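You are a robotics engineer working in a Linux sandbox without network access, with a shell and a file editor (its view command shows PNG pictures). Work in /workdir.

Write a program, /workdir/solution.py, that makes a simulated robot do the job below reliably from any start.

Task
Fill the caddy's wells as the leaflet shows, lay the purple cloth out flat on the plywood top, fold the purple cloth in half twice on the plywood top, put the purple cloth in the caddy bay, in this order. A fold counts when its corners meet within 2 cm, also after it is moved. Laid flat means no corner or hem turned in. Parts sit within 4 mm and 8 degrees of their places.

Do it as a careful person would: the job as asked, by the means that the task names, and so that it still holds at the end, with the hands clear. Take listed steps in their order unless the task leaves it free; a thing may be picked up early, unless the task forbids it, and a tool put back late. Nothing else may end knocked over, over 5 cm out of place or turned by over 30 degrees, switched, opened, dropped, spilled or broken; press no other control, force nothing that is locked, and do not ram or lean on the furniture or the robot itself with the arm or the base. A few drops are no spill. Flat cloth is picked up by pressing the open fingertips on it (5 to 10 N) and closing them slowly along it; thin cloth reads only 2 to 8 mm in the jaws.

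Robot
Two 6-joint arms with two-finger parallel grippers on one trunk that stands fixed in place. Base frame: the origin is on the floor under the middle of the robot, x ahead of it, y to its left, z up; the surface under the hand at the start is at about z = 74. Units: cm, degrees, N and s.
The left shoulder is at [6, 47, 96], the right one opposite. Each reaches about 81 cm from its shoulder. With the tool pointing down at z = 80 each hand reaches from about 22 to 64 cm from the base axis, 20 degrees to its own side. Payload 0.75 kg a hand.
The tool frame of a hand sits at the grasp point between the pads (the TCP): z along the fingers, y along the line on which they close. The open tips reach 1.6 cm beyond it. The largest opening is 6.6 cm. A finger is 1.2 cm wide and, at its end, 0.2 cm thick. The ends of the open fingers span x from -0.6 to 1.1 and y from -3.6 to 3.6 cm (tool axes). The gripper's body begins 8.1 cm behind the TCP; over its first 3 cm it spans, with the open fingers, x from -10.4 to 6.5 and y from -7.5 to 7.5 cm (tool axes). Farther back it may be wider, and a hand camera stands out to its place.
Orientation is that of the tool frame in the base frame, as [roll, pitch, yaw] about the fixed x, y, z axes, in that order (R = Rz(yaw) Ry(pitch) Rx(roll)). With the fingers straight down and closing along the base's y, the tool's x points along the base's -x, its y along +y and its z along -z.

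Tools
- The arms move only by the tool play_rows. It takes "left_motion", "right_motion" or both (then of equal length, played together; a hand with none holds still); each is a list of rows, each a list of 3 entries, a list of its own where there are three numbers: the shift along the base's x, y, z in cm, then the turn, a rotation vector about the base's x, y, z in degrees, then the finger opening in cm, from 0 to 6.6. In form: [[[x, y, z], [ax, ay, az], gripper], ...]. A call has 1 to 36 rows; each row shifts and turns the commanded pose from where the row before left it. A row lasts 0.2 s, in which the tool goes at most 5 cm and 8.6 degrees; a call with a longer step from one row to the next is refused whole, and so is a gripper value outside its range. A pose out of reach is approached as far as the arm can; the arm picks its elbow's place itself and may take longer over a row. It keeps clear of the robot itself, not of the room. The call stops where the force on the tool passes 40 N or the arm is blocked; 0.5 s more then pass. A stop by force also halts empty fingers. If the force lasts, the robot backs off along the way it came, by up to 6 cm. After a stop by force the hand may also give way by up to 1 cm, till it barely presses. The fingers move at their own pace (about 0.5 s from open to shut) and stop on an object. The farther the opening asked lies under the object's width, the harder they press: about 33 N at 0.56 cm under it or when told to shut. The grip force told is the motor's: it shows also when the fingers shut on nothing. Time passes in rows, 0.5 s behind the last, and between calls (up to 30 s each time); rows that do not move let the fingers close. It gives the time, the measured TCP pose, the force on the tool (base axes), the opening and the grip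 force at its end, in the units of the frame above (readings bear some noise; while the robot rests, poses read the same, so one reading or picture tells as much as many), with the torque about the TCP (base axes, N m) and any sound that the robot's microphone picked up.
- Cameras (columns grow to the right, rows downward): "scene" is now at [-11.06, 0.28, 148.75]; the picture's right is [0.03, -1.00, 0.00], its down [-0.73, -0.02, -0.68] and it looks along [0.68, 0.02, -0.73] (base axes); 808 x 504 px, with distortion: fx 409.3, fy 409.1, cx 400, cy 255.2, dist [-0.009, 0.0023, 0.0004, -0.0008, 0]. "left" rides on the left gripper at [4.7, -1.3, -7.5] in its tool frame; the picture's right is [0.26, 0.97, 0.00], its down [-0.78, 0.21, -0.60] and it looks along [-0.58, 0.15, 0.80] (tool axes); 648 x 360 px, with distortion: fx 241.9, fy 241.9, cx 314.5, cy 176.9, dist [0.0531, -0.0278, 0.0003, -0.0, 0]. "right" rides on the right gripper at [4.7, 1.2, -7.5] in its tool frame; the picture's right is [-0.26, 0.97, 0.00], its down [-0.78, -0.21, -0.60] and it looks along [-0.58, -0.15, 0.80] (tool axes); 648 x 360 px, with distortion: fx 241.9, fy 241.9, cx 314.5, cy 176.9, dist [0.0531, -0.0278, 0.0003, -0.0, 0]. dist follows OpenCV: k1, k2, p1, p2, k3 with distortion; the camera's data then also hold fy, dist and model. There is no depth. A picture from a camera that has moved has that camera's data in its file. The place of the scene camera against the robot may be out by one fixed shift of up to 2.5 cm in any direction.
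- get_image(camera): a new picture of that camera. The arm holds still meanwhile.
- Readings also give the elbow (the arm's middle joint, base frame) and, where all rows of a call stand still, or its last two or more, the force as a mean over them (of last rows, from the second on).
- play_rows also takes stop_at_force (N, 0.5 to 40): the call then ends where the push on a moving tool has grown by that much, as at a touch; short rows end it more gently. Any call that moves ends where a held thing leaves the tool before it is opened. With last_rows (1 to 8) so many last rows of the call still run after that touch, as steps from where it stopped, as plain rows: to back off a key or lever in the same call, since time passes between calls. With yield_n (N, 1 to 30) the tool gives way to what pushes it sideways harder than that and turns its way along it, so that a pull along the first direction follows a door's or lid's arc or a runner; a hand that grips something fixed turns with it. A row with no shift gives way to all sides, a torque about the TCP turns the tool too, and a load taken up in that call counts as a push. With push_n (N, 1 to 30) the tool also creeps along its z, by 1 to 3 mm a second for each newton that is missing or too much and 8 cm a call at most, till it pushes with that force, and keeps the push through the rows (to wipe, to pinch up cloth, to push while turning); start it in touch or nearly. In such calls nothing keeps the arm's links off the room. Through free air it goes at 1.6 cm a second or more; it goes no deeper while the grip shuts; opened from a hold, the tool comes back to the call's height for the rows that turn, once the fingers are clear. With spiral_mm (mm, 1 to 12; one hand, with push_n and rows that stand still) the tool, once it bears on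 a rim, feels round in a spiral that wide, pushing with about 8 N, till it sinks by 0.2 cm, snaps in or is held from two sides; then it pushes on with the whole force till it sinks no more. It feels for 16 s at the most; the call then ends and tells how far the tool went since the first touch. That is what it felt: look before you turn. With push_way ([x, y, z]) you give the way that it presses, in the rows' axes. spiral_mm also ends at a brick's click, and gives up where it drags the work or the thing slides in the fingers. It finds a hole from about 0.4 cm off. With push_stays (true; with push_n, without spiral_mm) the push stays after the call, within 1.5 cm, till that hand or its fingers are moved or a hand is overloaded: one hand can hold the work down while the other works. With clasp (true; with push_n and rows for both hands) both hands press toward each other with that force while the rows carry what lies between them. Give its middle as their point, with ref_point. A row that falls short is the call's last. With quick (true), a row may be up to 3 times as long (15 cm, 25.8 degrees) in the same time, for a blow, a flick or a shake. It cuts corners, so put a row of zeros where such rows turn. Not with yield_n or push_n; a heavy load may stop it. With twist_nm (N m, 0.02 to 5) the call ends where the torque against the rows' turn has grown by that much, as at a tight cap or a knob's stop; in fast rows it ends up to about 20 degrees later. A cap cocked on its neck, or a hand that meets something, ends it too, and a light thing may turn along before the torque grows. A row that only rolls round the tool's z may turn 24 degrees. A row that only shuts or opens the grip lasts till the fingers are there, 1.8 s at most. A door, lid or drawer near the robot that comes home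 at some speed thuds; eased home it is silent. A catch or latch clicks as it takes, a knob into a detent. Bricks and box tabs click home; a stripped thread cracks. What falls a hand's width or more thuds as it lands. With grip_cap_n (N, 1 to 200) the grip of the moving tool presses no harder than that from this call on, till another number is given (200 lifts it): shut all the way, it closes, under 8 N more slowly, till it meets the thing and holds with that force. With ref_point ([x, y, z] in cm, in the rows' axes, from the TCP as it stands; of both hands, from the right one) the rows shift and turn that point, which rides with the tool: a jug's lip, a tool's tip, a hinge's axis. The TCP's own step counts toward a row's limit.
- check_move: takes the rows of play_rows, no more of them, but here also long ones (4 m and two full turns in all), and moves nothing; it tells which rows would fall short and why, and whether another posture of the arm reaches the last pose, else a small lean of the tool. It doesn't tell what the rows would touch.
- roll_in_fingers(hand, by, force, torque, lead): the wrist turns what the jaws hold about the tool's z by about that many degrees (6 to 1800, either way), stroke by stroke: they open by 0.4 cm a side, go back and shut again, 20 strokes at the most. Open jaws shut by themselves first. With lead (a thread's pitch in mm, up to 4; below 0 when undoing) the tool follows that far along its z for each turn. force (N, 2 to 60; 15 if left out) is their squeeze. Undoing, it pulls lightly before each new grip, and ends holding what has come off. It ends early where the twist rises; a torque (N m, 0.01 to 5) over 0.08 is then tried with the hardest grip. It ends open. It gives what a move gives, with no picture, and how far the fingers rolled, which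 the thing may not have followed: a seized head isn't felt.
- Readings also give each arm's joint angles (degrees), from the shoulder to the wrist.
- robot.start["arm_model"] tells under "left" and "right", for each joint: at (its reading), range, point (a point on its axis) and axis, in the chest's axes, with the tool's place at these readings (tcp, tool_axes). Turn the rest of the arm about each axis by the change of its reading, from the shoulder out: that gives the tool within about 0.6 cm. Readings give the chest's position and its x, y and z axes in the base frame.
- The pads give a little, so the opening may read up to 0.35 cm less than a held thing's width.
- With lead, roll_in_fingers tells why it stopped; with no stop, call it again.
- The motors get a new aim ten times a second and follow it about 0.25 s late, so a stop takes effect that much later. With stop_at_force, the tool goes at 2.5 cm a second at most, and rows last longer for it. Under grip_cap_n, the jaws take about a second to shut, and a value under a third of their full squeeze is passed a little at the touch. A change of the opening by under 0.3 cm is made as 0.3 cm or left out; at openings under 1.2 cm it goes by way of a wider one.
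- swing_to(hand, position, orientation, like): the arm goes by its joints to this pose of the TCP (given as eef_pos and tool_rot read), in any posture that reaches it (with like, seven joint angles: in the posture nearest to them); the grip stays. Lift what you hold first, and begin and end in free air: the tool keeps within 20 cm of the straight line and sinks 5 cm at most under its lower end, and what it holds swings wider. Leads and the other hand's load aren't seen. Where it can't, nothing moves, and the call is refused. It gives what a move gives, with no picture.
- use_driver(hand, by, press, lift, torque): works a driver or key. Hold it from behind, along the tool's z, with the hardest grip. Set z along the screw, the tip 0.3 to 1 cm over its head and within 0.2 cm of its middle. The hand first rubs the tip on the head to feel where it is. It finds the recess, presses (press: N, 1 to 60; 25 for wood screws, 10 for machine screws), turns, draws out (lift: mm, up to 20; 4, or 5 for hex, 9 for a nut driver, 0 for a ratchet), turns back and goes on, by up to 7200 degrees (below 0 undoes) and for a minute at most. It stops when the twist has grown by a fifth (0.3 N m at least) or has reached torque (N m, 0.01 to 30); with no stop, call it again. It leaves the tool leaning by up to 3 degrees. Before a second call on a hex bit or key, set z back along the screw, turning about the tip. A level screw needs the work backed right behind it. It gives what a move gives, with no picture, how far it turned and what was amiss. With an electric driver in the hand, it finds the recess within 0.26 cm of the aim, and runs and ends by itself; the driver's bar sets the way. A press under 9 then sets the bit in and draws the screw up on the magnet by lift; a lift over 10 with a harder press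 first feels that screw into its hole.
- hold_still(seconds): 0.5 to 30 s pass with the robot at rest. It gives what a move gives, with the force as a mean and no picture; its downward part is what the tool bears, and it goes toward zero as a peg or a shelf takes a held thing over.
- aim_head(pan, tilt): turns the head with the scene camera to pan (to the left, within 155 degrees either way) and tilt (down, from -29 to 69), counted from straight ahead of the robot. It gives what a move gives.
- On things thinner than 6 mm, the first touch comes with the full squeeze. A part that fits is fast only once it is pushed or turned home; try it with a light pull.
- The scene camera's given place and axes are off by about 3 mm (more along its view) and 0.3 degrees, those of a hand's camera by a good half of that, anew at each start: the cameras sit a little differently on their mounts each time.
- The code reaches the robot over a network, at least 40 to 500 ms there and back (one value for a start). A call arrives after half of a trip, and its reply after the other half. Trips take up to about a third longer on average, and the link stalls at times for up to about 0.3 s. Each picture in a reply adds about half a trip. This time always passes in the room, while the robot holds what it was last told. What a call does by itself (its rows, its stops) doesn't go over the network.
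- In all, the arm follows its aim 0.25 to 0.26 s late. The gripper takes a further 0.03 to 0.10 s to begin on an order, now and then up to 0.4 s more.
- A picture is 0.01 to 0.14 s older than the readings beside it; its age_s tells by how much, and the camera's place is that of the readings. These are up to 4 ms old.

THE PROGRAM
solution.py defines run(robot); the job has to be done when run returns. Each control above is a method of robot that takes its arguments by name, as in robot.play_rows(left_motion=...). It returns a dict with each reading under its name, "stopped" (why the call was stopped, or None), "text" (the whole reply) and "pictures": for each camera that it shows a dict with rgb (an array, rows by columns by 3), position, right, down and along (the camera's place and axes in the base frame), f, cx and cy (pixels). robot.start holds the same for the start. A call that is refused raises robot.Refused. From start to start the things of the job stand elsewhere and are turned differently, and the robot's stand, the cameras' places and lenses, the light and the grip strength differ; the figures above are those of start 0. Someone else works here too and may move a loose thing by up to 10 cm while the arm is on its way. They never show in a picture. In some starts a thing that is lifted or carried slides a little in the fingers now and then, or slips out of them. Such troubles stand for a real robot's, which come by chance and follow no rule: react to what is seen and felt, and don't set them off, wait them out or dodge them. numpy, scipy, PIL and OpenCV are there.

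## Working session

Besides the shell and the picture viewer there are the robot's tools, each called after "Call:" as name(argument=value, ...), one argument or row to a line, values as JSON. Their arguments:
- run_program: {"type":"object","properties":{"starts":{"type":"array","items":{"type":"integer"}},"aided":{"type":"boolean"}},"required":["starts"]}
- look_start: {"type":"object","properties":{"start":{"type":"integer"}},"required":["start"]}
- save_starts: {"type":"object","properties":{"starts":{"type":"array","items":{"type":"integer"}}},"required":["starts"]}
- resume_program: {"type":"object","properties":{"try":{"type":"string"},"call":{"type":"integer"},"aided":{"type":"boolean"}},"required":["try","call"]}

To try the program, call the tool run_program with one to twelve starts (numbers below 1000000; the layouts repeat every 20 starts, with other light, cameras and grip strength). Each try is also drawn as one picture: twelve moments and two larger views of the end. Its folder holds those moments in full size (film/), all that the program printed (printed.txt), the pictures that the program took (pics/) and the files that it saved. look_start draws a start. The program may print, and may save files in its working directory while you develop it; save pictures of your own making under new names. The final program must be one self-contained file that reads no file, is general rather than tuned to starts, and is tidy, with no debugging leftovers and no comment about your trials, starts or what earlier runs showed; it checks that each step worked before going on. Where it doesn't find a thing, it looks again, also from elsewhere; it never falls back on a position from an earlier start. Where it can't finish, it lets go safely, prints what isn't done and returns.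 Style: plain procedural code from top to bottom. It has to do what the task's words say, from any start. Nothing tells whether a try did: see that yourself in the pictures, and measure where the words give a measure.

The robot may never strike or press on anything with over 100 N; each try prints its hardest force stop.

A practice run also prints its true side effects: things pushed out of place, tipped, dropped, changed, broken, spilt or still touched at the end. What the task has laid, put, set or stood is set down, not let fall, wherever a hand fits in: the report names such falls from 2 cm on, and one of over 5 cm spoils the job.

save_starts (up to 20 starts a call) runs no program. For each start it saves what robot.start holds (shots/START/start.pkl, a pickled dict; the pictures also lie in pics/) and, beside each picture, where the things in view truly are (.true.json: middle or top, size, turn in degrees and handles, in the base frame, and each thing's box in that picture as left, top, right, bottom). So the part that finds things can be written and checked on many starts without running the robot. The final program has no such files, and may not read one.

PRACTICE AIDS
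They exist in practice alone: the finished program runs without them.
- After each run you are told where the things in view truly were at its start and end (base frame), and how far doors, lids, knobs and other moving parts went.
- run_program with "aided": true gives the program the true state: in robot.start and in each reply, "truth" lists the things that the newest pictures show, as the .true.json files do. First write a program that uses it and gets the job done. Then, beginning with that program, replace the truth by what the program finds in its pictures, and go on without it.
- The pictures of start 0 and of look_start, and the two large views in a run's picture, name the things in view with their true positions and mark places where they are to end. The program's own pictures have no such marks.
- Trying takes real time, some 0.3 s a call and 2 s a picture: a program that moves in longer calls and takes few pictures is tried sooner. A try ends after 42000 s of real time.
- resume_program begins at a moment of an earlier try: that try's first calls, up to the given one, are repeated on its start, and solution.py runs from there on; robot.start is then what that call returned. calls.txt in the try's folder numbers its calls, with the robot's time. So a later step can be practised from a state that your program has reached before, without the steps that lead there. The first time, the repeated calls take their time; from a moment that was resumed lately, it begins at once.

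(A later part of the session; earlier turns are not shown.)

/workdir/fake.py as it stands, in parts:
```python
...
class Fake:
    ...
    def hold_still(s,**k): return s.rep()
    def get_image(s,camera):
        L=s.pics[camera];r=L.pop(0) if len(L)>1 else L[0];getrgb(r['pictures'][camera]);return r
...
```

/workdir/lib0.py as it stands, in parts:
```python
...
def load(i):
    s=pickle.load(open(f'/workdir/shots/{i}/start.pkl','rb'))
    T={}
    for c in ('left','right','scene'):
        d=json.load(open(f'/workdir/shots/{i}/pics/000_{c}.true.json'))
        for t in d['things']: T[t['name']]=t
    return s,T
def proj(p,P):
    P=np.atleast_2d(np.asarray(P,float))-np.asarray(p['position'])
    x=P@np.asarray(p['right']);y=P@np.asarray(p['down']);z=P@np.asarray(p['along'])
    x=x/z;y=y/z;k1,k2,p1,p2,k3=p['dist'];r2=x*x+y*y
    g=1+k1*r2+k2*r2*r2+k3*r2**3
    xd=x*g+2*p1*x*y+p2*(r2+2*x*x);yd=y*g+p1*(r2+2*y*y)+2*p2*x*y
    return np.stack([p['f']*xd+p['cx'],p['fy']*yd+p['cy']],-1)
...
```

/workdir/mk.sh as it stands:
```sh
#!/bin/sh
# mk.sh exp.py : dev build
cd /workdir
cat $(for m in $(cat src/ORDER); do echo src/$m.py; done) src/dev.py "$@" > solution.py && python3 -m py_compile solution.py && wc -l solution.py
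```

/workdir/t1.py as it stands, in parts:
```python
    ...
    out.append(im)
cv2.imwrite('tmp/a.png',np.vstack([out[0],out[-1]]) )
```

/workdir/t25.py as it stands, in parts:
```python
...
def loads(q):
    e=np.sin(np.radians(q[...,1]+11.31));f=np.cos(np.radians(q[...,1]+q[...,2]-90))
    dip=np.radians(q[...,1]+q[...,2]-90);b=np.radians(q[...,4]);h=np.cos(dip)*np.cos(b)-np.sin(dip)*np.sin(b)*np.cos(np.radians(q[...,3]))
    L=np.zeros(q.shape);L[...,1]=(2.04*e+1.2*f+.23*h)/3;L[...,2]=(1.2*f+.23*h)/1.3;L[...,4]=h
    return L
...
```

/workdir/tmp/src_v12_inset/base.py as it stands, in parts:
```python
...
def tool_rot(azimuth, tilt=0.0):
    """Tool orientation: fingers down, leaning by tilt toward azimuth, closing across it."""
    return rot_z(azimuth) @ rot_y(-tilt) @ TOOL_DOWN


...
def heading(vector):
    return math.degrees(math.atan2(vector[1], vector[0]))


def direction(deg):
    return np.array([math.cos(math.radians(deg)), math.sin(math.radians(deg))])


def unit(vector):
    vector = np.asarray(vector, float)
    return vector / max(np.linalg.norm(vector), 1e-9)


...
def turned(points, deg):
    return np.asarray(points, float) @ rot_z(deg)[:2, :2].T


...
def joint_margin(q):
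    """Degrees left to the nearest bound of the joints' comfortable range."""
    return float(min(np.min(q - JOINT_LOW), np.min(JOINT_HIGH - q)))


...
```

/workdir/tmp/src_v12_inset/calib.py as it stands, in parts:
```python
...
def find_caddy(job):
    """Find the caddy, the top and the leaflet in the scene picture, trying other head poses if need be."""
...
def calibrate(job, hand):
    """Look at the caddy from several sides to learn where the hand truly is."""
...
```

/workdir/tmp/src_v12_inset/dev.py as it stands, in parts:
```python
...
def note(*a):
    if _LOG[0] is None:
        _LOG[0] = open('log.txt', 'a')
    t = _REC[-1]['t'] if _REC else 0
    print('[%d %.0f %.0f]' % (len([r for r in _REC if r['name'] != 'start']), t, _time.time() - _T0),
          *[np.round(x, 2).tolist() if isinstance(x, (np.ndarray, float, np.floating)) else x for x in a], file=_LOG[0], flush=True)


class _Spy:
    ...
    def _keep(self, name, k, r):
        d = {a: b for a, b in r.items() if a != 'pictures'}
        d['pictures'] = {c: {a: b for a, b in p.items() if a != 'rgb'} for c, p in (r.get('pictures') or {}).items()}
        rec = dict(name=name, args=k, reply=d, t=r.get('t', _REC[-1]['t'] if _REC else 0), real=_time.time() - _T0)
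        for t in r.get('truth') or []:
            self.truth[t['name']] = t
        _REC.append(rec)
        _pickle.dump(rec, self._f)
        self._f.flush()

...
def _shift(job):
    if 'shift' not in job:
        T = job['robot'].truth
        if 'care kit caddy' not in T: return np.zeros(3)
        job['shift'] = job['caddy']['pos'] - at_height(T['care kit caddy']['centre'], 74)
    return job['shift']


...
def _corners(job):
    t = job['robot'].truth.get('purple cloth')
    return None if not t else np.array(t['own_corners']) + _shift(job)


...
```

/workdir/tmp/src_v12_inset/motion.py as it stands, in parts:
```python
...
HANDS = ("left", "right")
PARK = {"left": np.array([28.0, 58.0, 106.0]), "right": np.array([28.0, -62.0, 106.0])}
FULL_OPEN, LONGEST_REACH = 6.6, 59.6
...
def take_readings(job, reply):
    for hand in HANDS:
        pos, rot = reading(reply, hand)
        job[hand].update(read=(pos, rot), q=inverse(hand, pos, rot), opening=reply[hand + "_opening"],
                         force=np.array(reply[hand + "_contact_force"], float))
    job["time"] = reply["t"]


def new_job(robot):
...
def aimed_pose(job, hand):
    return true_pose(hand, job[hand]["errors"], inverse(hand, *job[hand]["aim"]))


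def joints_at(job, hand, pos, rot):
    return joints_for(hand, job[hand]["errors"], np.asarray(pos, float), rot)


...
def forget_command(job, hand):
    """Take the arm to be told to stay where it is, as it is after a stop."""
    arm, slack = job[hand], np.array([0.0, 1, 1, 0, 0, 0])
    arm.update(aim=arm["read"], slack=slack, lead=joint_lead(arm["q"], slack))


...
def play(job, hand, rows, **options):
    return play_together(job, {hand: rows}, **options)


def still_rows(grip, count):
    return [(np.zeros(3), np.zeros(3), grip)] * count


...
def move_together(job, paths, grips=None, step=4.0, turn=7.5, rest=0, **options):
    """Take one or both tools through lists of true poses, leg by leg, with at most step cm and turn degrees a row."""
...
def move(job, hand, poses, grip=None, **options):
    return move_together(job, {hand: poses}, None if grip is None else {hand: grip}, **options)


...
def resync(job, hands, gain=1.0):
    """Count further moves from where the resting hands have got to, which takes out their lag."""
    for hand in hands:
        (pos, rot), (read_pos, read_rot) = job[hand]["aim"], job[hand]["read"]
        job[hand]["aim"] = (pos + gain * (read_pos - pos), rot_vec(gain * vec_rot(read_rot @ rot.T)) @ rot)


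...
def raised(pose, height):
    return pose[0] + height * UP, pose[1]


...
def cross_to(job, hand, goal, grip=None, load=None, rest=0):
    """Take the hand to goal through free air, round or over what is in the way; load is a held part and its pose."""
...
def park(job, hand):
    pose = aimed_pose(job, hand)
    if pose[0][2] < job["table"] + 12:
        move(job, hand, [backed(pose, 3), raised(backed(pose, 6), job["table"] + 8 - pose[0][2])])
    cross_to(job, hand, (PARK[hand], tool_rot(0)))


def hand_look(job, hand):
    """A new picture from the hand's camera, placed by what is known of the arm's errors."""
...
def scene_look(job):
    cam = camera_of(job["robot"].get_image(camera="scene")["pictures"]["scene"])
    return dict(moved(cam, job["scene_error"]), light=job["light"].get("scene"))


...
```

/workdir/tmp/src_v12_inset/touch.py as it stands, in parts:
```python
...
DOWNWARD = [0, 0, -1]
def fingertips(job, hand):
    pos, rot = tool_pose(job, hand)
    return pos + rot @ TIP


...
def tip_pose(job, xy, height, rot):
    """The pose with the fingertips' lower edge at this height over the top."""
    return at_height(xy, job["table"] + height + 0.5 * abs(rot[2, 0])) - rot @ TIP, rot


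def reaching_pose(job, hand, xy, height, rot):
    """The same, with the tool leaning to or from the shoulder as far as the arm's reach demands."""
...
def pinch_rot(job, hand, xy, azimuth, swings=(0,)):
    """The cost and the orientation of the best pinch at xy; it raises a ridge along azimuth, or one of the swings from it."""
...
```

View /workdir/runs/037_start82/film.png

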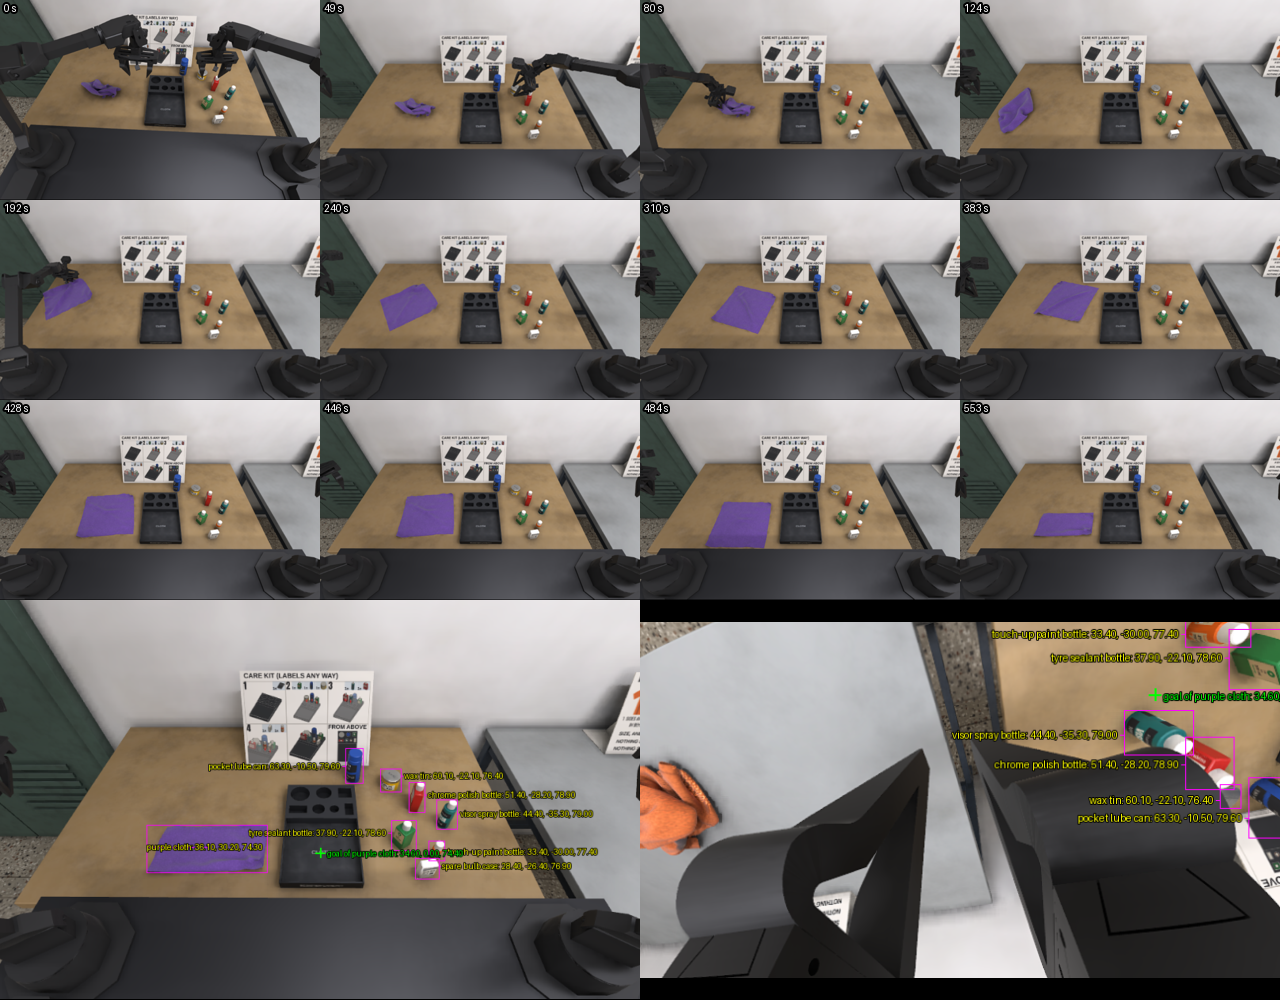

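```bash
cd /workdir; cat lib0.py | head -60; ls shots | head -30; ls shots/0 shots/0/pics; python3 - <<'EOF'
import json
d=json.load(open('/workdir/shots/0/pics/'+[f for f in __import__('os').listdir('/workdir/shots/0/pics') if f.endswith('scene.true.json')][0]))
for t in (d if isinstance(d,list) else d.get('things',d)):
    if 'cloth' in str(t)[:60]: print(t)
EOF
```

```text
import json,pickle,numpy as np,cv2
def load(i):
    s=pickle.load(open(f'/workdir/shots/{i}/start.pkl','rb'))
    T={}
    for c in ('left','right','scene'):
        d=json.load(open(f'/workdir/shots/{i}/pics/000_{c}.true.json'))
        for t in d['things']: T[t['name']]=t
    return s,T
def proj(p,P):
    P=np.atleast_2d(np.asarray(P,float))-np.asarray(p['position'])
    x=P@np.asarray(p['right']);y=P@np.asarray(p['down']);z=P@np.asarray(p['along'])
    x=x/z;y=y/z;k1,k2,p1,p2,k3=p['dist'];r2=x*x+y*y
    g=1+k1*r2+k2*r2*r2+k3*r2**3
    xd=x*g+2*p1*x*y+p2*(r2+2*x*x);yd=y*g+p1*(r2+2*y*y)+2*p2*x*y
    return np.stack([p['f']*xd+p['cx'],p['fy']*yd+p['cy']],-1)
def ortho(p,x0,x1,y0,y1,z,res):
    xs=np.arange(x1,x0,-res);ys=np.arange(y1,y0,-res)
    X,Y=np.meshgrid(xs,ys,indexing='ij')
    uv=proj(p,np.stack([X.ravel(),Y.ravel(),np.full(X.size,z)],-1)).astype(np.float32)
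    return cv2.remap(p['rgb'],uv[:,0].reshape(X.shape),uv[:,1].reshape(X.shape),cv2.INTER_CUBIC)
0
1
10
11
12
13
14
15
16
17
18
19
2
3
4
5
6
7
8
9
shots/0:
pics
start.pkl

shots/0/pics:
000_left.json
000_left.png
000_left.true.json
000_right.json
000_right.png
000_right.true.json
000_scene.json
000_scene.png
000_scene.true.json
{'name': 'purple cloth', 'centre': [45.9, 27.6, 75.6], 'corners': [[56.3, 39.9, 74.6], [51.6, 41.4, 76.5], [39.8, 20.9, 74.1], [46.9, 17.5, 75.3]], 'top_z': 78.7, 'own_corners': [[41.9, 27.5, 74.1], [43.1, 16.3, 74.1], [39.7, 25.5, 74.1], [56.3, 39.9, 74.6]], 'lies_open': 0.29, 'box': [229, 249, 332, 308]}
```

```bash
cd /workdir; cat > t76.py <<'EOF'
from lib0 import *
tiles=[]
for i in range(20):
    s,T=load(i);p=s['pictures']['scene'];t=T['purple cloth'];c=np.array(t['own_corners'])
    m=proj(p,t['centre'])[0];h=60;k=2.6
    x0,y0=int(m[0]-h),int(m[1]-h*.7)
    im=cv2.resize(np.ascontiguousarray(p['rgb'][y0:y0+int(1.4*h),x0:x0+2*h,::-1]),None,fx=k,fy=k,interpolation=cv2.INTER_CUBIC)
    im=np.clip(im*1.5,0,255).astype(np.uint8)
    for n,q,z in zip('ABCD',proj(p,c),c[:,2]):
        u=tuple(((q-[x0,y0]+.5)*k).astype(int));cv2.circle(im,u,2,(0,255,0),-1);cv2.putText(im,n+('%.0f'%(z-74.1) if z>74.7 else ''),(u[0]+3,u[1]-3),0,.45,(0,255,255),1)
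    cv2.putText(im,str(i),(3,14),0,.5,(255,255,255),1);tiles.append(im)
cv2.imwrite('tmp/a.png',np.vstack([np.hstack(tiles[r*5:r*5+5]) for r in range(4)]))
EOF
python3 t76.py
```

```text
(no output)
```

View /workdir/tmp/a.png

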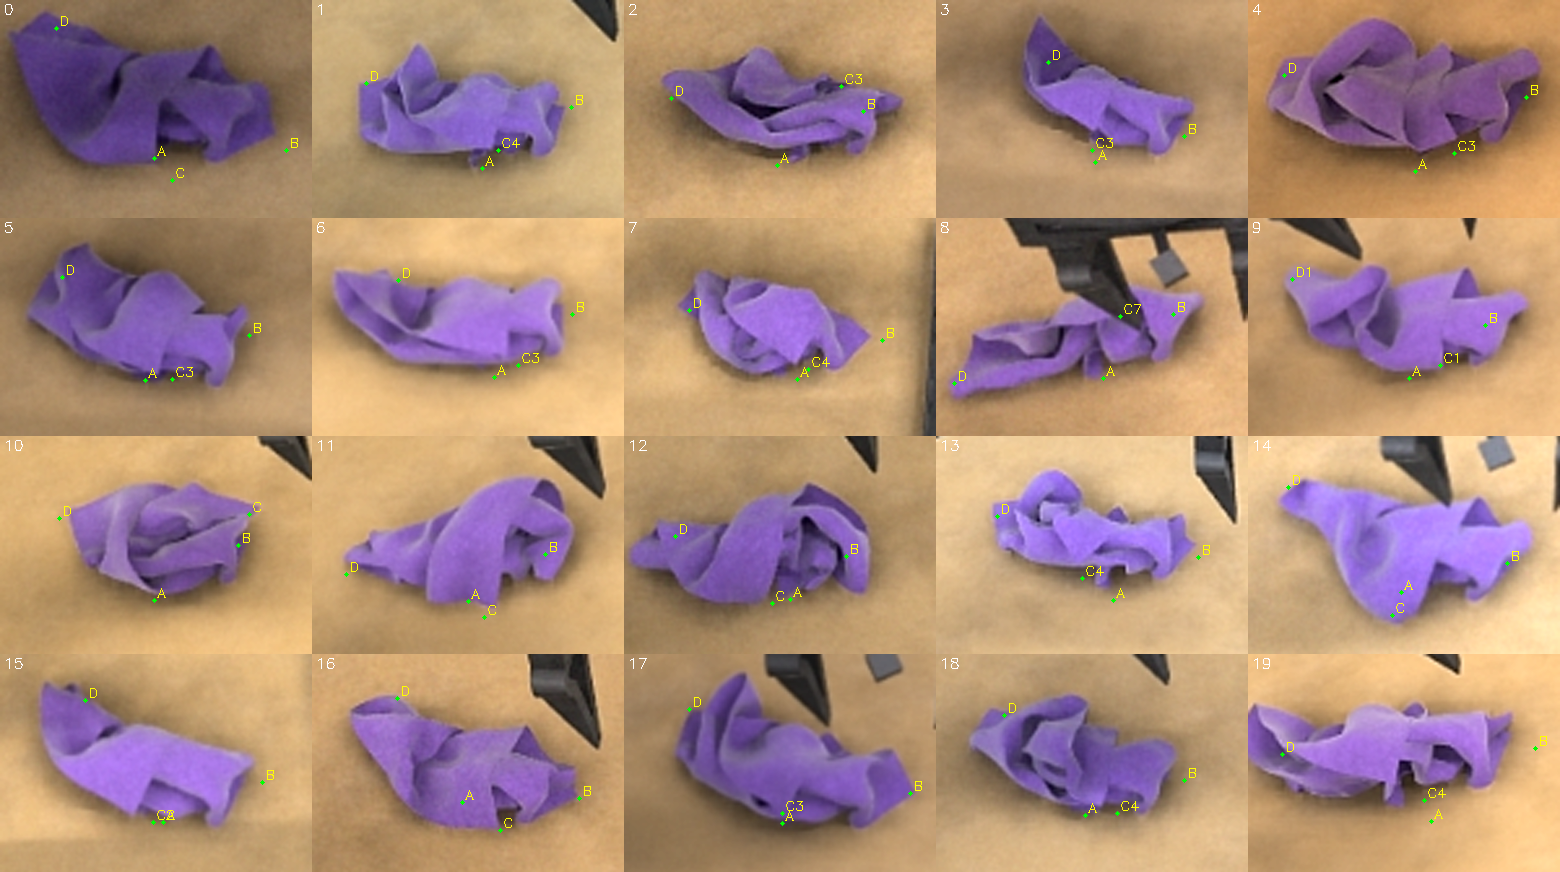

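```bash
cd /workdir; grep -n "SEE\|comb\|FLAT\|GAPS" runs/037_start82/log.txt | tail -22 | cut -c1-330; grep -n "get_image\|scene" runs/037_start82/calls.txt | tail -14; head -5 runs/037_start82/calls.txt; cat mkres.py; grep -n "SEE" runs/037_start94/log.txt | tail -8 | cut -c1-250
```

```text
82:[139 325 1564] SEE 0.95 0 -1 open 0.96 top 75.9 [[61.8, 42.0, 74.1], [33.4, 41.5, 75.9], [32.2, 12.6, 74.1], [58.4, 15.1, 75.0]] sides [27.1, 28.5, 29.0, 26.3]
86:[145 340 1639] SEE 0.95 0 -1 open 0.97 top 75.4 [[43.0, 73.1, 74.5], [24.4, 51.5, 75.2], [45.1, 31.4, 74.1], [61.0, 52.7, 75.0]] sides [27.2, 28.5, 28.9, 26.6]
90:[151 354 1705] SEE 0.95 0 -1 open 0.96 top 75.5 [[40.8, 61.3, 74.4], [38.7, 32.9, 75.5], [67.5, 29.1, 74.1], [67.1, 55.9, 75.0]] sides [26.9, 28.5, 29.1, 26.8]
94:[157 366 1765] SEE 0.91 0 -1 open 0.93 top 76.0 [[28.3, 54.6, 74.1], [38.3, 29.1, 75.2], [66.1, 36.6, 74.1], [55.0, 60.7, 75.0]] sides [27.4, 27.4, 28.8, 26.5]
98:[163 383 1829] SEE 0.93 0 -1 open 0.95 top 75.7 [[42.2, 49.6, 74.2], [36.2, 22.3, 75.2], [63.4, 13.4, 74.1], [67.9, 39.9, 75.0]] sides [27.5, 28.0, 28.6, 26.9]
102:[169 397 1899] SEE 0.95 0 -1 open 0.97 top 75.6 [[60.1, 71.7, 74.1], [38.2, 53.4, 75.6], [55.2, 30.1, 74.1], [74.3, 48.4, 75.0]] sides [27.3, 28.6, 28.9, 26.5]
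103:[171 399 1905] SEE 0.95 41.56 1 open 0.97 top 75.6 [[60.1, 71.7, 74.1], [38.2, 53.4, 75.6], [55.2, 30.1, 74.1], [74.3, 48.4, 75.0]] sides [27.3, 28.6, 28.9, 26.5]
107:[177 413 1968] SEE 0.96 41.62 0 open 0.97 top 75.2 [[50.8, 61.1, 74.2], [23.5, 52.7, 75.2], [30.4, 24.7, 74.1], [55.7, 34.4, 75.0]] sides [27.2, 28.6, 28.9, 27.1]
111:[183 428 2022] SEE 0.97 41.39 0 open 0.98 top 75.8 [[55.6, 45.5, 74.1], [27.2, 42.2, 75.8], [29.2, 13.3, 74.1], [55.5, 18.2, 75.0]] sides [27.3, 28.6, 29.0, 26.8]
113:[183 428 2022] comb [58.91, 16.31] 141.0 2.43
114:[186 432 2035] FLAPS comb 0 left tip [54.6, 19.2, 81.2] hold 0.0 A[15.7, -21.0, 0.0] B[35.7, -0.6, 1.7] C[16.0, 20.6, 0.0] D[-1.4, 0.3, 0.9] top 75.8
115:[190 438 2069] FLAPS comb 1 left tip [57.8, 17.6, 74.2] hold 6.58 A[19.3, -20.4, 0.0] B[39.2, 0.1, 1.7] C[19.4, 21.3, 0.0] D[0.4, 0.7, 1.8] top 75.9
116:[193 441 2082] FLAPS comb 2 left tip [57.3, 17.8, 81.2] hold 6.55 A[18.7, -20.6, 0.0] B[38.7, -0.1, 1.7] C[18.9, 21.1, 0.0] D[-0.1, 0.4, 1.8] top 75.9
117:[195 446 2093] SEE 0.97 41.4 1 open 0.98 top 75.9 [[55.6, 45.6, 74.1], [27.2, 42.2, 75.8], [29.2, 13.3, 74.1], [57.0, 17.4, 75.9]] sides [28.3, 28.7, 29.0, 28.2]
122:[201 458 2145] SEE 0.98 41.65 0 open 0.99 top 75.9 [[54.5, 48.7, 74.1], [25.6, 47.0, 75.6], [26.1, 18.0, 74.1], [54.1, 20.1, 75.9]] sides [28.7, 29.0, 29.0, 28.1]
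127:[207 472 2196] SEE 0.97 41.6 0 open 0.98 top 75.9 [[50.9, 43.6, 74.1], [22.4, 42.4, 75.4], [21.9, 13.3, 74.1], [50.0, 15.3, 75.9]] sides [28.4, 28.6, 29.1, 28.2]
132:[213 484 2235] SEE 0.98 41.65 0 open 0.97 top 75.9 [[51.2, 46.1, 74.1], [22.2, 45.9, 75.6], [21.3, 17.0, 74.1], [49.2, 17.6, 75.9]] sides [28.6, 29.0, 29.0, 28.0]
137:[219 497 2279] SEE 0.97 41.64 0 open 0.98 top 75.9 [[49.1, 43.9, 74.1], [20.5, 42.5, 75.6], [20.4, 13.4, 74.1], [48.5, 15.6, 75.9]] sides [28.4, 28.7, 29.1, 28.2]
140:[219 497 2279] FLAT (array([34.90924974, 28.70938733]), np.float64(2.0))
141:[219 497 2279] GAPS flat [28.7, 28.2, 28.4, 29.1, 41.9, 38.8] [[49.1, 43.9, 74.1], [20.5, 42.5, 75.6], [20.4, 13.4, 74.1], [48.5, 15.6, 75.9]] top 75.9
164:[238 549 2525] GAPS fold1 [4.0, 3.8, 28.9, 26.7, 28.9, 26.3] [[42.3, 43.6, 74.2], [39.2, 41.1, 74.1], [43.1, 14.7, 74.1], [39.8, 14.9, 75.9]] top 75.9
167:[240 553 2531] GAPS end [4.0, 3.8, 28.9, 26.7, 28.9, 26.3] [[42.3, 43.6, 74.2], [39.2, 41.1, 74.1], [43.1, 14.7, 74.1], [39.8, 14.9, 75.9]] top 75.9
185:185 432.5 s get_image
186:186 433.1 s get_image
189:189 438.4 s get_image
190:190 438.9 s get_image
192:192 440.9 s get_image
193:193 441.2 s get_image
195:195 446.2 s get_image
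201:201 458.1 s get_image
207:207 472.2 s get_image
213:213 483.7 s get_image
219:219 497.7 s get_image
221:221 505.0 s get_image
223:223 509.4 s get_image
238:238 549.2 s get_image
1 2.9 s play_rows
2 4.2 s aim_head
3 4.5 s get_image
4 9.9 s play_rows
5 10.2 s get_image
# mkres.py run:call ... -> tmp/res.py with the job state at these calls (for resume experiments on run 010)
from pv import *
import base64
out={}
for a in sys.argv[1:]:
    d,c=a.split(':');c=int(c)
    R,job=calibrated(d)
    j0=replay_job(R)
    for h in HANDS: job[h]['aim']=j0[h]['aim']
    for r in R[1:c+1]:
        if r['name']=='play_rows':
            class Rb:
                def play_rows(s,**k): return r['reply']
            job['robot']=Rb()
            play_together(job,{h:[(np.array(x),np.array(y),g) for x,y,g in r['args'][h+'_motion']] for h in HANDS if h+'_motion' in r['args']},**{k:v for k,v in r['args'].items() if 'motion' not in k})
    job.pop('robot',None)
    bay=np.array([t for t in R[0]['reply']['truth'] if t['name']=='caddy bay'][0]['top'])
    job['shift']=job['caddy']['pos']-(bay+[6.4,0,-.4])
    out[tuple(bay[:2].tolist())]=job;print(a,bay,job['shift'],job['left']['aim'][0],job['left']['read'][0],cloth_of(R[c]))
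open('tmp/res.py','w').write('''
import base64 as _b64
_JOBS = %r


def resumed(robot):
    jobs = _pickle.loads(_b64.b64decode(_JOBS))
    bay = np.array(robot.truth['caddy bay']['top'][:2])
    job = jobs[min(jobs, key=lambda k: np.linalg.norm(bay - k))]
    job['robot'] = robot
    return job
'''%base64.b64encode(pickle.dumps(out)).decode())
83:[137 323 1657] SEE 0.97 42.13 1 open 0.97 top 77.1 [[57.6, 60.4, 74.1], [51.3, 32.3, 74.1], [23.7, 37.8, 71.9], [30.7, 64.0, 77.1]] sides [27.3, 28.8, 28.2, 27.6]
87:[143 338 1737] SEE 0.95 41.49 0 open 0.97 top 77.0 [[58.8, 37.6, 74.1], [57.3, 9.4, 74.1], [28.3, 9.5, 74.1], [31.8, 36.7, 77.0]] sides [27.2, 28.2, 29.0, 27.6]
91:[149 350 1787] SEE 0.96 41.77 1 open 0.97 top 77.0 [[56.6, 51.8, 74.1], [54.7, 23.1, 74.1], [25.8, 23.9, 74.1], [29.4, 51.1, 77.0]] sides [27.4, 28.8, 28.9, 27.6]
96:[155 363 1845] SEE 0.96 0 -1 open 0.97 top 77.0 [[76.8, 44.2, 74.1], [58.5, 22.1, 74.1], [35.4, 38.7, 74.1], [53.8, 59.0, 77.0]] sides [27.5, 28.7, 28.4, 27.6]
100:[161 374 1894] SEE 0.97 0 -1 open 0.97 top 77.0 [[71.0, 39.2, 74.1], [45.0, 27.8, 74.1], [31.8, 54.0, 74.2], [57.8, 63.1, 77.0]] sides [27.5, 28.4, 29.3, 27.7]
105:[175 402 2036] SEE 0.98 41.51 2 open 0.98 top 76.9 [[66.0, 30.4, 74.1], [37.8, 23.6, 74.1], [30.2, 51.5, 74.2], [57.3, 57.1, 76.9]] sides [28.2, 29.0, 28.9, 27.8]
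110:[181 416 2087] SEE 0.99 41.82 0 open 0.99 top 76.8 [[55.8, 16.5, 74.1], [26.8, 15.0, 74.1], [24.7, 44.2, 74.0], [52.7, 44.4, 76.8]] sides [28.2, 29.0, 29.3, 28.1]
115:[187 431 2132] SEE 0.97 41.17 0 open 0.97 top 76.9 [[56.9, 9.7, 74.1], [27.8, 10.1, 74.1], [27.2, 38.8, 74.2], [54.8, 37.6, 76.9]] sides [28.1, 29.1, 28.7, 27.8]
```

```bash
cd /workdir; cat src/calib.py src/room.py; sed -n 1,60p src/base.py
```

```text
# ------------------------------------------ fitting the arms to the caddy

# Views of the caddy for an arm: turn from the line shoulder-caddy, tilt of the tool, distance of the camera.
CALIBRATION_VIEWS = [(0, 12, 29), (-65, 8, 26), (-35, 32, 23), (0, 40, 31), (35, 32, 23), (65, 8, 26)]


def find_caddy(job):
    """Find the caddy, the top and the leaflet in the scene picture, trying other head poses if need be."""
    for pan, tilt in ((0, 49), (-12, 45), (12, 54), (0, 40)):
        take_readings(job, job["robot"].aim_head(pan=pan, tilt=tilt))
        job["scene_error"] = np.zeros(6)
        cam = scene_look(job)
        fitted, caddy, _, count, share = fit_caddy(cam, search_caddy(cam, job["table"]),
                                                   [0.01, 0.01, 1.5, 0.3, 0.3, 0.01, 3, 3, 5], (4, 3, 2, 2))
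        note("caddy", caddy["pos"], caddy["yaw"], count, share)
        if count > 120 and share > 0.6:
            job["caddy"] = caddy
            job["scene_error"] = np.r_[fitted["pos"] - cam["pos"], vec_rot(fitted["axes"].T @ cam["axes"])]
            job["light"]["scene"] = fitted["light"] = light_of(fitted, beside_caddy(job))
            if fitted["light"] and find_top(job, fitted):
                return True
    return False


def add_sighting(job, cam, settled):
    """Fit the hand's camera to the caddy it sees, and the arm's errors to all such fits."""
    arm = job[cam["hand"]]
    spread = [0.6] * 3 + [1.5] * 3 if settled else [1.8] * 3 + [4.0] * 3
    start = coarse_turn(cam, job["caddy"], 3.0 if settled else 10.5)
    fitted, _, information, count, share = fit_caddy(cam, job["caddy"], spread + [1e-3] * 3, start=start)
    if count < 150 or share < 0.65:
        note("no sighting", count, share)
        return False
    doubt = 0.3 * np.linalg.inv(information + 1e-3 * np.eye(6)) + np.diag([0.02] * 3 + [0.05] * 3) ** 2
    sightings = arm["sightings"] + [(cam["q"], fitted["pos"], fitted["axes"], np.linalg.cholesky(np.linalg.inv(doubt)).T)]
    errors, misses = fit_errors(cam["hand"], arm["errors"], arm["mount"], sightings)
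    note("sighting", count, share, "shift", fitted["pos"] - cam["pos"], "misses", misses.round(1))
    if misses.max() > 7:
        return False
    arm.update(errors=errors, sightings=sightings)
    return True


def calibration_pose(job, hand, swing, tilt, distance):
    """The reachable pose, high over the parts, that is nearest to the wanted view of the caddy."""
    target = caddy_point(job["caddy"], 6, 0, CADDY_HEIGHT)
    toward = heading(target - SHOULDER[hand])
    best = (np.inf, None)
    for share in (1.0, 0.8, 0.6, 0.4):
        for more_tilt in (0, 7, 14, 21, 28):
            for farther in (0, 3, 6, 10, 15):
                pos, rot = viewing_pose(job, hand, target, distance + farther,
                                        tool_rot(toward + swing * share, tilt + more_tilt))
                cost = 30 * (1 - share) + 0.5 * more_tilt + farther
                if (cost < best[0] and pos[2] > job["table"] + 18 and 23 < pos[0] < target[0] + 7
                        and joint_margin(joints_at(job, hand, pos, rot)) > 3):
                    best = (cost, (pos, rot))
    return best[1]


def calibrate(job, hand):
    """Look at the caddy from several sides to learn where the hand truly is."""
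    lights = []
    for view in CALIBRATION_VIEWS:
        pose = calibration_pose(job, hand, *view)
        if pose is not None:
            cross_to(job, hand, pose, FULL_OPEN, rest=2)
            cam = hand_look(job, hand)
            add_sighting(job, cam, len(job[hand]["sightings"]) >= 3)
            lights.append(light_of(placed_camera(job, cam), beside_caddy(job)))
    lights = [light for light in lights if light]
    if lights:
        job["light"][hand] = (np.median([light[0] for light in lights], 0), np.median([light[1] for light in lights]))
    return len(job[hand]["sightings"]) >= 3 and bool(lights)


# ------------------------------------------- the top and what stands on it

LEAFLET_HEIGHT, LEAFLET_LEAN = 26.0, 23.0
PLATFORM = ((-40.0, -80.0, 0.0), (20.0, 80.0, 83.0))


def beside_caddy(job):
    """Points of the top that lie to both sides of the caddy."""
    local = lattice(np.arange(-8, 17), np.r_[-28:-12, 13:29], [0])
    return job["caddy"]["pos"] + local @ rot_z(job["caddy"]["yaw"]).T


def largest_patch(mask):
    count, labels, stats, _ = cv2.connectedComponentsWithStats(mask.astype(np.uint8))
    return labels == 1 + np.argmax(stats[1:, cv2.CC_STAT_AREA]) if count > 1 else labels > 0


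def caddy_mask(job, cam):
    mask = np.zeros(cam["rgb"].shape[:2], np.uint8)
    corners = lattice([-1, 1], [-1, 1], [0, 1]) * [*CADDY_HALF, CADDY_HEIGHT]
    blot(mask, cam, job["caddy"]["pos"] + corners @ rot_z(job["caddy"]["yaw"]).T, 2)
    return mask > 0


def find_top(job, cam):
    """The corners of the visible top, anticlockwise, and the two ends of the leaflet's foot."""
    cell, first = 0.5, np.array([10.0, -90.0])
    classes = colour_classes(cam)
    classes[caddy_mask(job, cam)] = UNSEEN
    pixels = top_view(cam, classes, (first[0], 120), (first[1], 100), job["table"], cell)[2]
    classes = cv2.remap(classes, pixels, None, cv2.INTER_NEAREST, borderValue=UNSEEN)
    wood = cv2.morphologyEx((classes == WOOD).astype(np.uint8), cv2.MORPH_OPEN, np.ones((9, 9)))
    count, labels, stats, _ = cv2.connectedComponentsWithStats(wood)
    areas = stats[:, cv2.CC_STAT_AREA] * (np.arange(count) > 0)
    if areas.max() * cell ** 2 < 1000:
        return False
    hull = cv2.approxPolyDP(cv2.convexHull(np.argwhere((areas > 0.15 * areas.max())[labels]).astype(np.int32)), 2.0, True)[:, 0]
    job["top"] = first + cell * hull
    covered = cv2.fillConvexPoly(np.zeros_like(wood), hull[:, ::-1], 1) & (1 - wood) & ~np.isin(classes, (UNSEEN, PURPLE))
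    sheet = largest_patch(cv2.morphologyEx(covered, cv2.MORPH_OPEN, np.ones((5, 23))))
    columns = np.flatnonzero(sheet.any(0))
    rows = np.argmax(sheet[:, columns], 0)
    clear = (classes[rows - 2, columns] == WOOD) & np.isin(classes[rows + 2, columns], (GREY, PALE))
    job["leaflet"] = None
    if sheet.sum() * cell ** 2 > 200 and clear.sum() > 12:
        far = int(np.percentile(np.argwhere(sheet)[:, 0], 85))
        sides = [at_height(first + cell * np.array([far, column]), job["table"]) for column in np.flatnonzero(sheet[far])[[0, -1]]]
        job["leaflet"] = leaflet_foot(cam, first + cell * np.c_[rows, columns][clear], sides)
    return True


def leaflet_foot(cam, points, sides):
    """The ends of the leaflet's foot, from points on it and from where its two sides cover the top."""
    agreeing = [np.abs(turned(points - point, -yaw)[:, 0]) < 0.6 for point in points[::2] for yaw in range(-40, 41, 2)]
    points = points[max(agreeing, key=np.sum)]
    middle = at_height(points.mean(0), sides[0][2])
    along = unit([np.polyfit(points[:, 1], points[:, 0], 1)[0], 1, 0])
    normal = np.cross(along, UP) - UP * math.tan(math.radians(LEAFLET_LEAN))
    hits = [cam["pos"] + (side - cam["pos"]) * (normal @ (middle - cam["pos"])) / (normal @ (side - cam["pos"])) for side in sides]
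    return np.array([middle + along * (along @ (hit - middle)) for hit in hits])[:, :2]


def inside_top(job, points):
    """How far inside the top's edges the points lie."""
    sides = np.roll(job["top"], -1, 0) - job["top"]
    inward = turned(sides / np.linalg.norm(sides, axis=1, keepdims=True), 90)
    return np.min(points[..., :2] @ inward.T - np.sum(inward * job["top"], 1), axis=-1)


def near_edge(job):
    """The x of the top's near edge. The picture adds its front face to it, or hides it; but it lies before the caddy."""
    return min(job["top"][:, 0].min() + 2.5, job["caddy"]["pos"][0] - CADDY_HALF[0] - 3.5)


def left_edge(job, x):
    """The y of the top's left edge at x, as the head sees it."""
    ys = np.arange(job["caddy"]["pos"][1], job["top"][:, 1].max() + 1, 0.05)
    return ys[inside_top(job, np.c_[np.full(len(ys), x), ys]) > -0.3].max()


def leaflet_distance(job, points):
    """Distance to the leaflet, which leans back from its foot."""
    if job["leaflet"] is None:
        return np.full(points.shape[:-1], np.inf)
    right, left = job["leaflet"]
    local = (points - at_height(right, job["table"])) @ rot_z(heading(left - right) - 90)
    local[..., 0] -= np.clip(local[..., 2], 0, LEAFLET_HEIGHT) * math.tan(math.radians(LEAFLET_LEAN))
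    return box_distance(local, (0, -0.5, -5), (22, np.linalg.norm(left - right) + 0.5, LEAFLET_HEIGHT))


def caddy_local(job, points):
    return (points - job["caddy"]["pos"]) @ rot_z(job["caddy"]["yaw"])


def bay_distance(local):
    return box_distance(local, (WALL - CADDY_HALF[0], WALL - CADDY_HALF[1], BAY_FLOOR), (BAY_END, CADDY_HALF[1] - WALL, 50))


def caddy_distance(job, points):
    local = caddy_local(job, points)
    return np.maximum(box_distance(local, (-CADDY_HALF[0], -CADDY_HALF[1], -5), (*CADDY_HALF, CADDY_HEIGHT)),
                      -bay_distance(local))


def well_pose(job, name):
    return caddy_point(job["caddy"], *WELLS[name][0], BAY_FLOOR), rot_z(job["caddy"]["yaw"])


def part_poses(job, without=None):
    """Where each part that is known stands or lies."""
    poses = job["loose"] | {name: well_pose(job, name) for name in job["seated"]}
    return {name: pose for name, pose in poses.items() if name != without}


def part_distance(name, pos, rot, points):
    local = (points - pos) @ rot
    return np.min([piece_distance(piece, local) for piece in PARTS[name]], 0)


def clearance(job, points, without=None):
    """The distance from each point to the nearest thing, the top and the caddy left out."""
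    points = np.asarray(points, np.float32)
    least = np.minimum(leaflet_distance(job, points) - 0.7, box_distance(points, *PLATFORM) - 0.5)
    for name, (pos, rot) in part_poses(job, without).items():
        middle = pos + rot[:, 2] * PARTS[name][-1][2] / 2
        near = np.sum((points - middle.astype(np.float32)) ** 2, -1) < 10.0 ** 2
        least[near] = np.minimum(least[near], part_distance(name, pos, rot, points[near]))
    return np.minimum(least, 4.0)


def ground_clearance(job, points):
    return np.minimum(points[..., 2] - job["table"], caddy_distance(job, points))


# A finger at several depths along the tool's z: the span of its x, and its thickness.
FINGER_SECTIONS = [(1.6, 0.1, 1.1, 0.25), (0.6, -0.3, 1.3, 0.55), (-0.5, -0.6, 1.5, 0.9), (-1.7, -0.6, 1.8, 1.3),
                   (-3.0, -0.6, 2.1, 1.75), (-4.5, -0.6, 2.7, 2.3), (-6.3, -1.2, 2.9, 2.7)]
BODY_POINTS = np.vstack([
    lattice([-3, 0, 3], np.linspace(-7.5, 7.5, 9), [-8.1]), lattice([-3, 3], [-7.5, -4, 4, 7.5], [-11]),
    lattice([-3.5, 3.5], [-3.5, 0, 3.5], [-15, -20]),
    *[lattice([x], [-2.6, 0, 2.6], [z]) for x, z in ((3.7, -7.6), (5.6, -6.4), (6.6, -8.3), (6.0, -10.5))],
    *[lattice([x], [-2.8, 0, 2.8], [z]) for x, z in ((-5.5, -9), (-8, -8.5), (-10.4, -9.3), (-13, -11), (-16, -12.5), (-16, -15))]])


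@functools.lru_cache(maxsize=64)
def hand_points(opening):
    """Points on the hand's surface, in the tool's axes."""
    finger = np.vstack([lattice(np.linspace(low, high, 3), [opening / 2, opening / 2 + thickness], [z])
                        for z, low, high, thickness in FINGER_SECTIONS])
    return np.vstack([finger, finger * [1, -1, 1], BODY_POINTS])
import functools
import math

import cv2
import numpy as np
from scipy import ndimage
from scipy.optimize import least_squares
from scipy.spatial.transform import Rotation

# ---------------------------------------------------------------- geometry

TOOL_DOWN = np.diag([-1.0, 1.0, -1.0])
MIRROR = np.diag([1.0, -1.0, 1.0])
UP = np.array([0.0, 0.0, 1.0])


def rot_x(deg):
    c, s = math.cos(math.radians(deg)), math.sin(math.radians(deg))
    return np.array([[1, 0, 0], [0, c, -s], [0, s, c]])


def rot_y(deg):
    c, s = math.cos(math.radians(deg)), math.sin(math.radians(deg))
    return np.array([[c, 0, s], [0, 1, 0], [-s, 0, c]])


def rot_z(deg):
    c, s = math.cos(math.radians(deg)), math.sin(math.radians(deg))
    return np.array([[c, -s, 0], [s, c, 0], [0, 0, 1]])


def rot_vec(deg):
    """Rotation matrix of a rotation vector given in degrees."""
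    return cv2.Rodrigues(np.radians(np.asarray(deg, float)))[0]


def vec_rot(matrix):
    """Rotation vector, in degrees, of a rotation matrix."""
    return Rotation.from_matrix(matrix).as_rotvec(degrees=True)


def tool_rot(azimuth, tilt=0.0):
    """Tool orientation: fingers down, leaning by tilt toward azimuth, closing across it."""
    return rot_z(azimuth) @ rot_y(-tilt) @ TOOL_DOWN


def wrap(deg, period=360.0):
    return (deg + period / 2) % period - period / 2


def heading(vector):
    return math.degrees(math.atan2(vector[1], vector[0]))


def direction(deg):
    return np.array([math.cos(math.radians(deg)), math.sin(math.radians(deg))])


def unit(vector):
    vector = np.asarray(vector, float)
```

```bash
cd /workdir
cat > exp_q0.py <<'EOF'


import base64 as _b64


def _truth(job, k):
    scene_look(job)
    return _corners(job)


def _report(job, tag):
    c = _truth(job, 0)
    S = [np.linalg.norm(c[i] - c[(i + 1) % 4]) for i in range(4)]
    note('STATE', tag, c.round(2), 'sides', np.round(S, 1), 'diag', np.linalg.norm(c[0, :2] - c[2, :2]), np.linalg.norm(c[1, :2] - c[3, :2]), 'tip', fingertips(job, 'left'), job['left']['opening'], job['left']['force'])
    return c


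def _nominal(c, k):
    """true place of corner k if flat, from its two neighbours"""
    a, b = c[(k + 1) % 4, :2], c[(k + 3) % 4, :2]
    m = (a + b) / 2
    out = turned(unit(a - b), 90)
    out *= np.sign(out @ (c[k, :2] - m))
    return m + out * math.sqrt(max(29.4 ** 2 - (np.linalg.norm(a - b) / 2) ** 2, 1)), heading(-out)


def _views(job, xy, azimuths, tilt=-12, high=3.5):
    for az in azimuths:
        pose = tip_pose(job, xy + direction(az) * 1.5, high, tool_rot(az, tilt))
        if joint_margin(joints_at(job, 'left', *pose)) < 0:
            pose = reaching_pose(job, 'left', xy + direction(az) * 1.5, high, tool_rot(az, 0))
        cross_to(job, 'left', pose, FULL_OPEN, rest=2)
        hand_look(job, 'left')
        note('VIEW', az)


def _resumed(robot):
    robot = _Spy(robot)
    r = dict(robot.hold_still(seconds=0.5))
    if '_JOB' in globals():
        job = _pickle.loads(_b64.b64decode(_JOB))
        job['robot'] = robot
        take_readings(job, r)
        for hand in HANDS:
            forget_command(job, hand)
            job[hand]['grip'] = round(job[hand]['opening'], 1)
        return job
    r['pictures'] = {h: robot.get_image(camera=h)['pictures'][h] for h in HANDS}
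    robot.start = r
    job = new_job(robot)
    job['left']['grip'] = round(job['left']['opening'], 1)
    move_together(job, {hand: [(PARK[hand], tool_rot(0))] for hand in HANDS}, step=4.8, turn=8)
    find_caddy(job)
    _shift(job)
    for hand in HANDS:
        calibrate(job, hand)
        park(job, hand)
    _pickle.dump({k: v for k, v in job.items() if k != 'robot'}, open('job.pkl', 'wb'))
    return job
EOF
cat > exp_q1.py <<'EOF'


def run(robot):
    job = _resumed(robot)
    c = _report(job, 'begin')
    corner, inward = _nominal(c, 3)
    note('D', corner, inward)
    _views(job, c[3, :2], (inward - 90, inward - 180, inward - 270))
    _views(job, c[1, :2] + [2, 0], (0, 60), 0, 5)
    way = direction(inward)
    rot = pinch_rot(job, 'left', corner + 3 * way, inward + 90, (0, 180))[1]
    at = lambda far, high: tip_pose(job, corner + way * far, high, rot)
    cross_to(job, 'left', at(7, 6), 0, rest=2)
    resync(job, ['left'])
    move(job, 'left', [at(7, 2), at(7, 0.3)], step=1.5, rest=2)
    _report(job, 'low')
    for far in (4, 2.5, 1.2):
        move(job, 'left', [at(far, 0.25)], step=0.6, rest=2)
        hand_look(job, 'left')
        _report(job, 'sweep %s' % far)
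    play(job, 'left', still_rows(0, 15), push_n=15, push_way=DOWNWARD)
    hand_look(job, 'left')
    _report(job, 'pressed')
    pose = aimed_pose(job, 'left')
    move(job, 'left', [raised(pose, 3), raised(pose, 6)], rest=2)
    c = _report(job, 'after')
    _views(job, c[3, :2], (inward - 90,))
EOF
./mk.sh exp_q0.py exp_q1.py; sed -n 195,203p runs/037_start82/calls.txt
```

```text
3024 solution.py
195 446.2 s get_image
196 449.5 s play_rows
197 451.1 s play_rows
198 453.6 s play_rows
199 455.1 s play_rows
200 457.8 s play_rows
201 458.1 s get_image
202 462.3 s play_rows
203 463.9 s play_rows
```

Call:
resume_program(
  try="037_start82",
  call=200,
  aided=true,
)

```text
start 82: the program ran to its end; ended at 563 s after 62 calls; force stops 0; side effects: none; picture: runs/038_start82/film.png
truly, at the start (base frame, cm): wax tin middle [60.1, -22.1, 76.4], turned 41.0 degrees; pocket lube can middle [63.3, -10.5, 79.6], turned -146.0 degrees; tyre sealant bottle middle [37.9, -22.1, 78.6], turned 34.0 degrees; chrome polish bottle middle [51.4, -28.2, 78.9], turned 168.0 degrees; visor spray bottle middle [44.4, -35.3, 79.0], turned 24.0 degrees; touch-up paint bottle middle [33.4, -30.0, 77.4], turned -111.0 degrees; spare bulb case middle [28.4, -26.4, 76.9], turned 8.0 degrees; purple cloth middle [45.5, 37.0, 76.0], its own corners [[40.5, 36.5, 74.1], [46.9, 29.7, 74.1], [47.5, 31.3, 77.4], [48.8, 49.8, 74.1]], 23% lying open; plywood top top [56.0, 10.0, 74.0], turned -90.0 degrees; caddy bay top [34.6, 0.0, 74.4], turned -90.0 degrees; care kit caddy middle [41.0, 0.0, 75.5], turned -90.0 degrees
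truly, at the end (base frame, cm): wax tin middle [60.1, -22.1, 76.4], turned 41.0 degrees; pocket lube can middle [63.3, -10.5, 79.6], turned -146.0 degrees; tyre sealant bottle middle [37.9, -22.1, 78.6], turned 34.0 degrees; chrome polish bottle middle [51.4, -28.2, 78.9], turned 168.0 degrees; visor spray bottle middle [44.4, -35.3, 79.0], turned 24.0 degrees; touch-up paint bottle middle [33.4, -30.0, 77.4], turned -111.0 degrees; spare bulb case middle [28.4, -26.4, 76.9], turned 8.0 degrees; purple cloth middle [43.8, 32.1, 74.2], its own corners [[57.8, 47.7, 74.1], [29.1, 45.8, 75.9], [29.4, 17.0, 74.1], [57.6, 19.0, 75.9]], 100% lying open; plywood top top [56.0, 10.0, 74.0], turned -90.0 degrees; caddy bay top [34.6, 0.0, 74.4], turned -90.0 degrees; care kit caddy middle [41.0, 0.0, 75.5], turned -90.0 degrees; leaflet middle [78.9, 4.6, 87.3], turned -90.0 degrees
```

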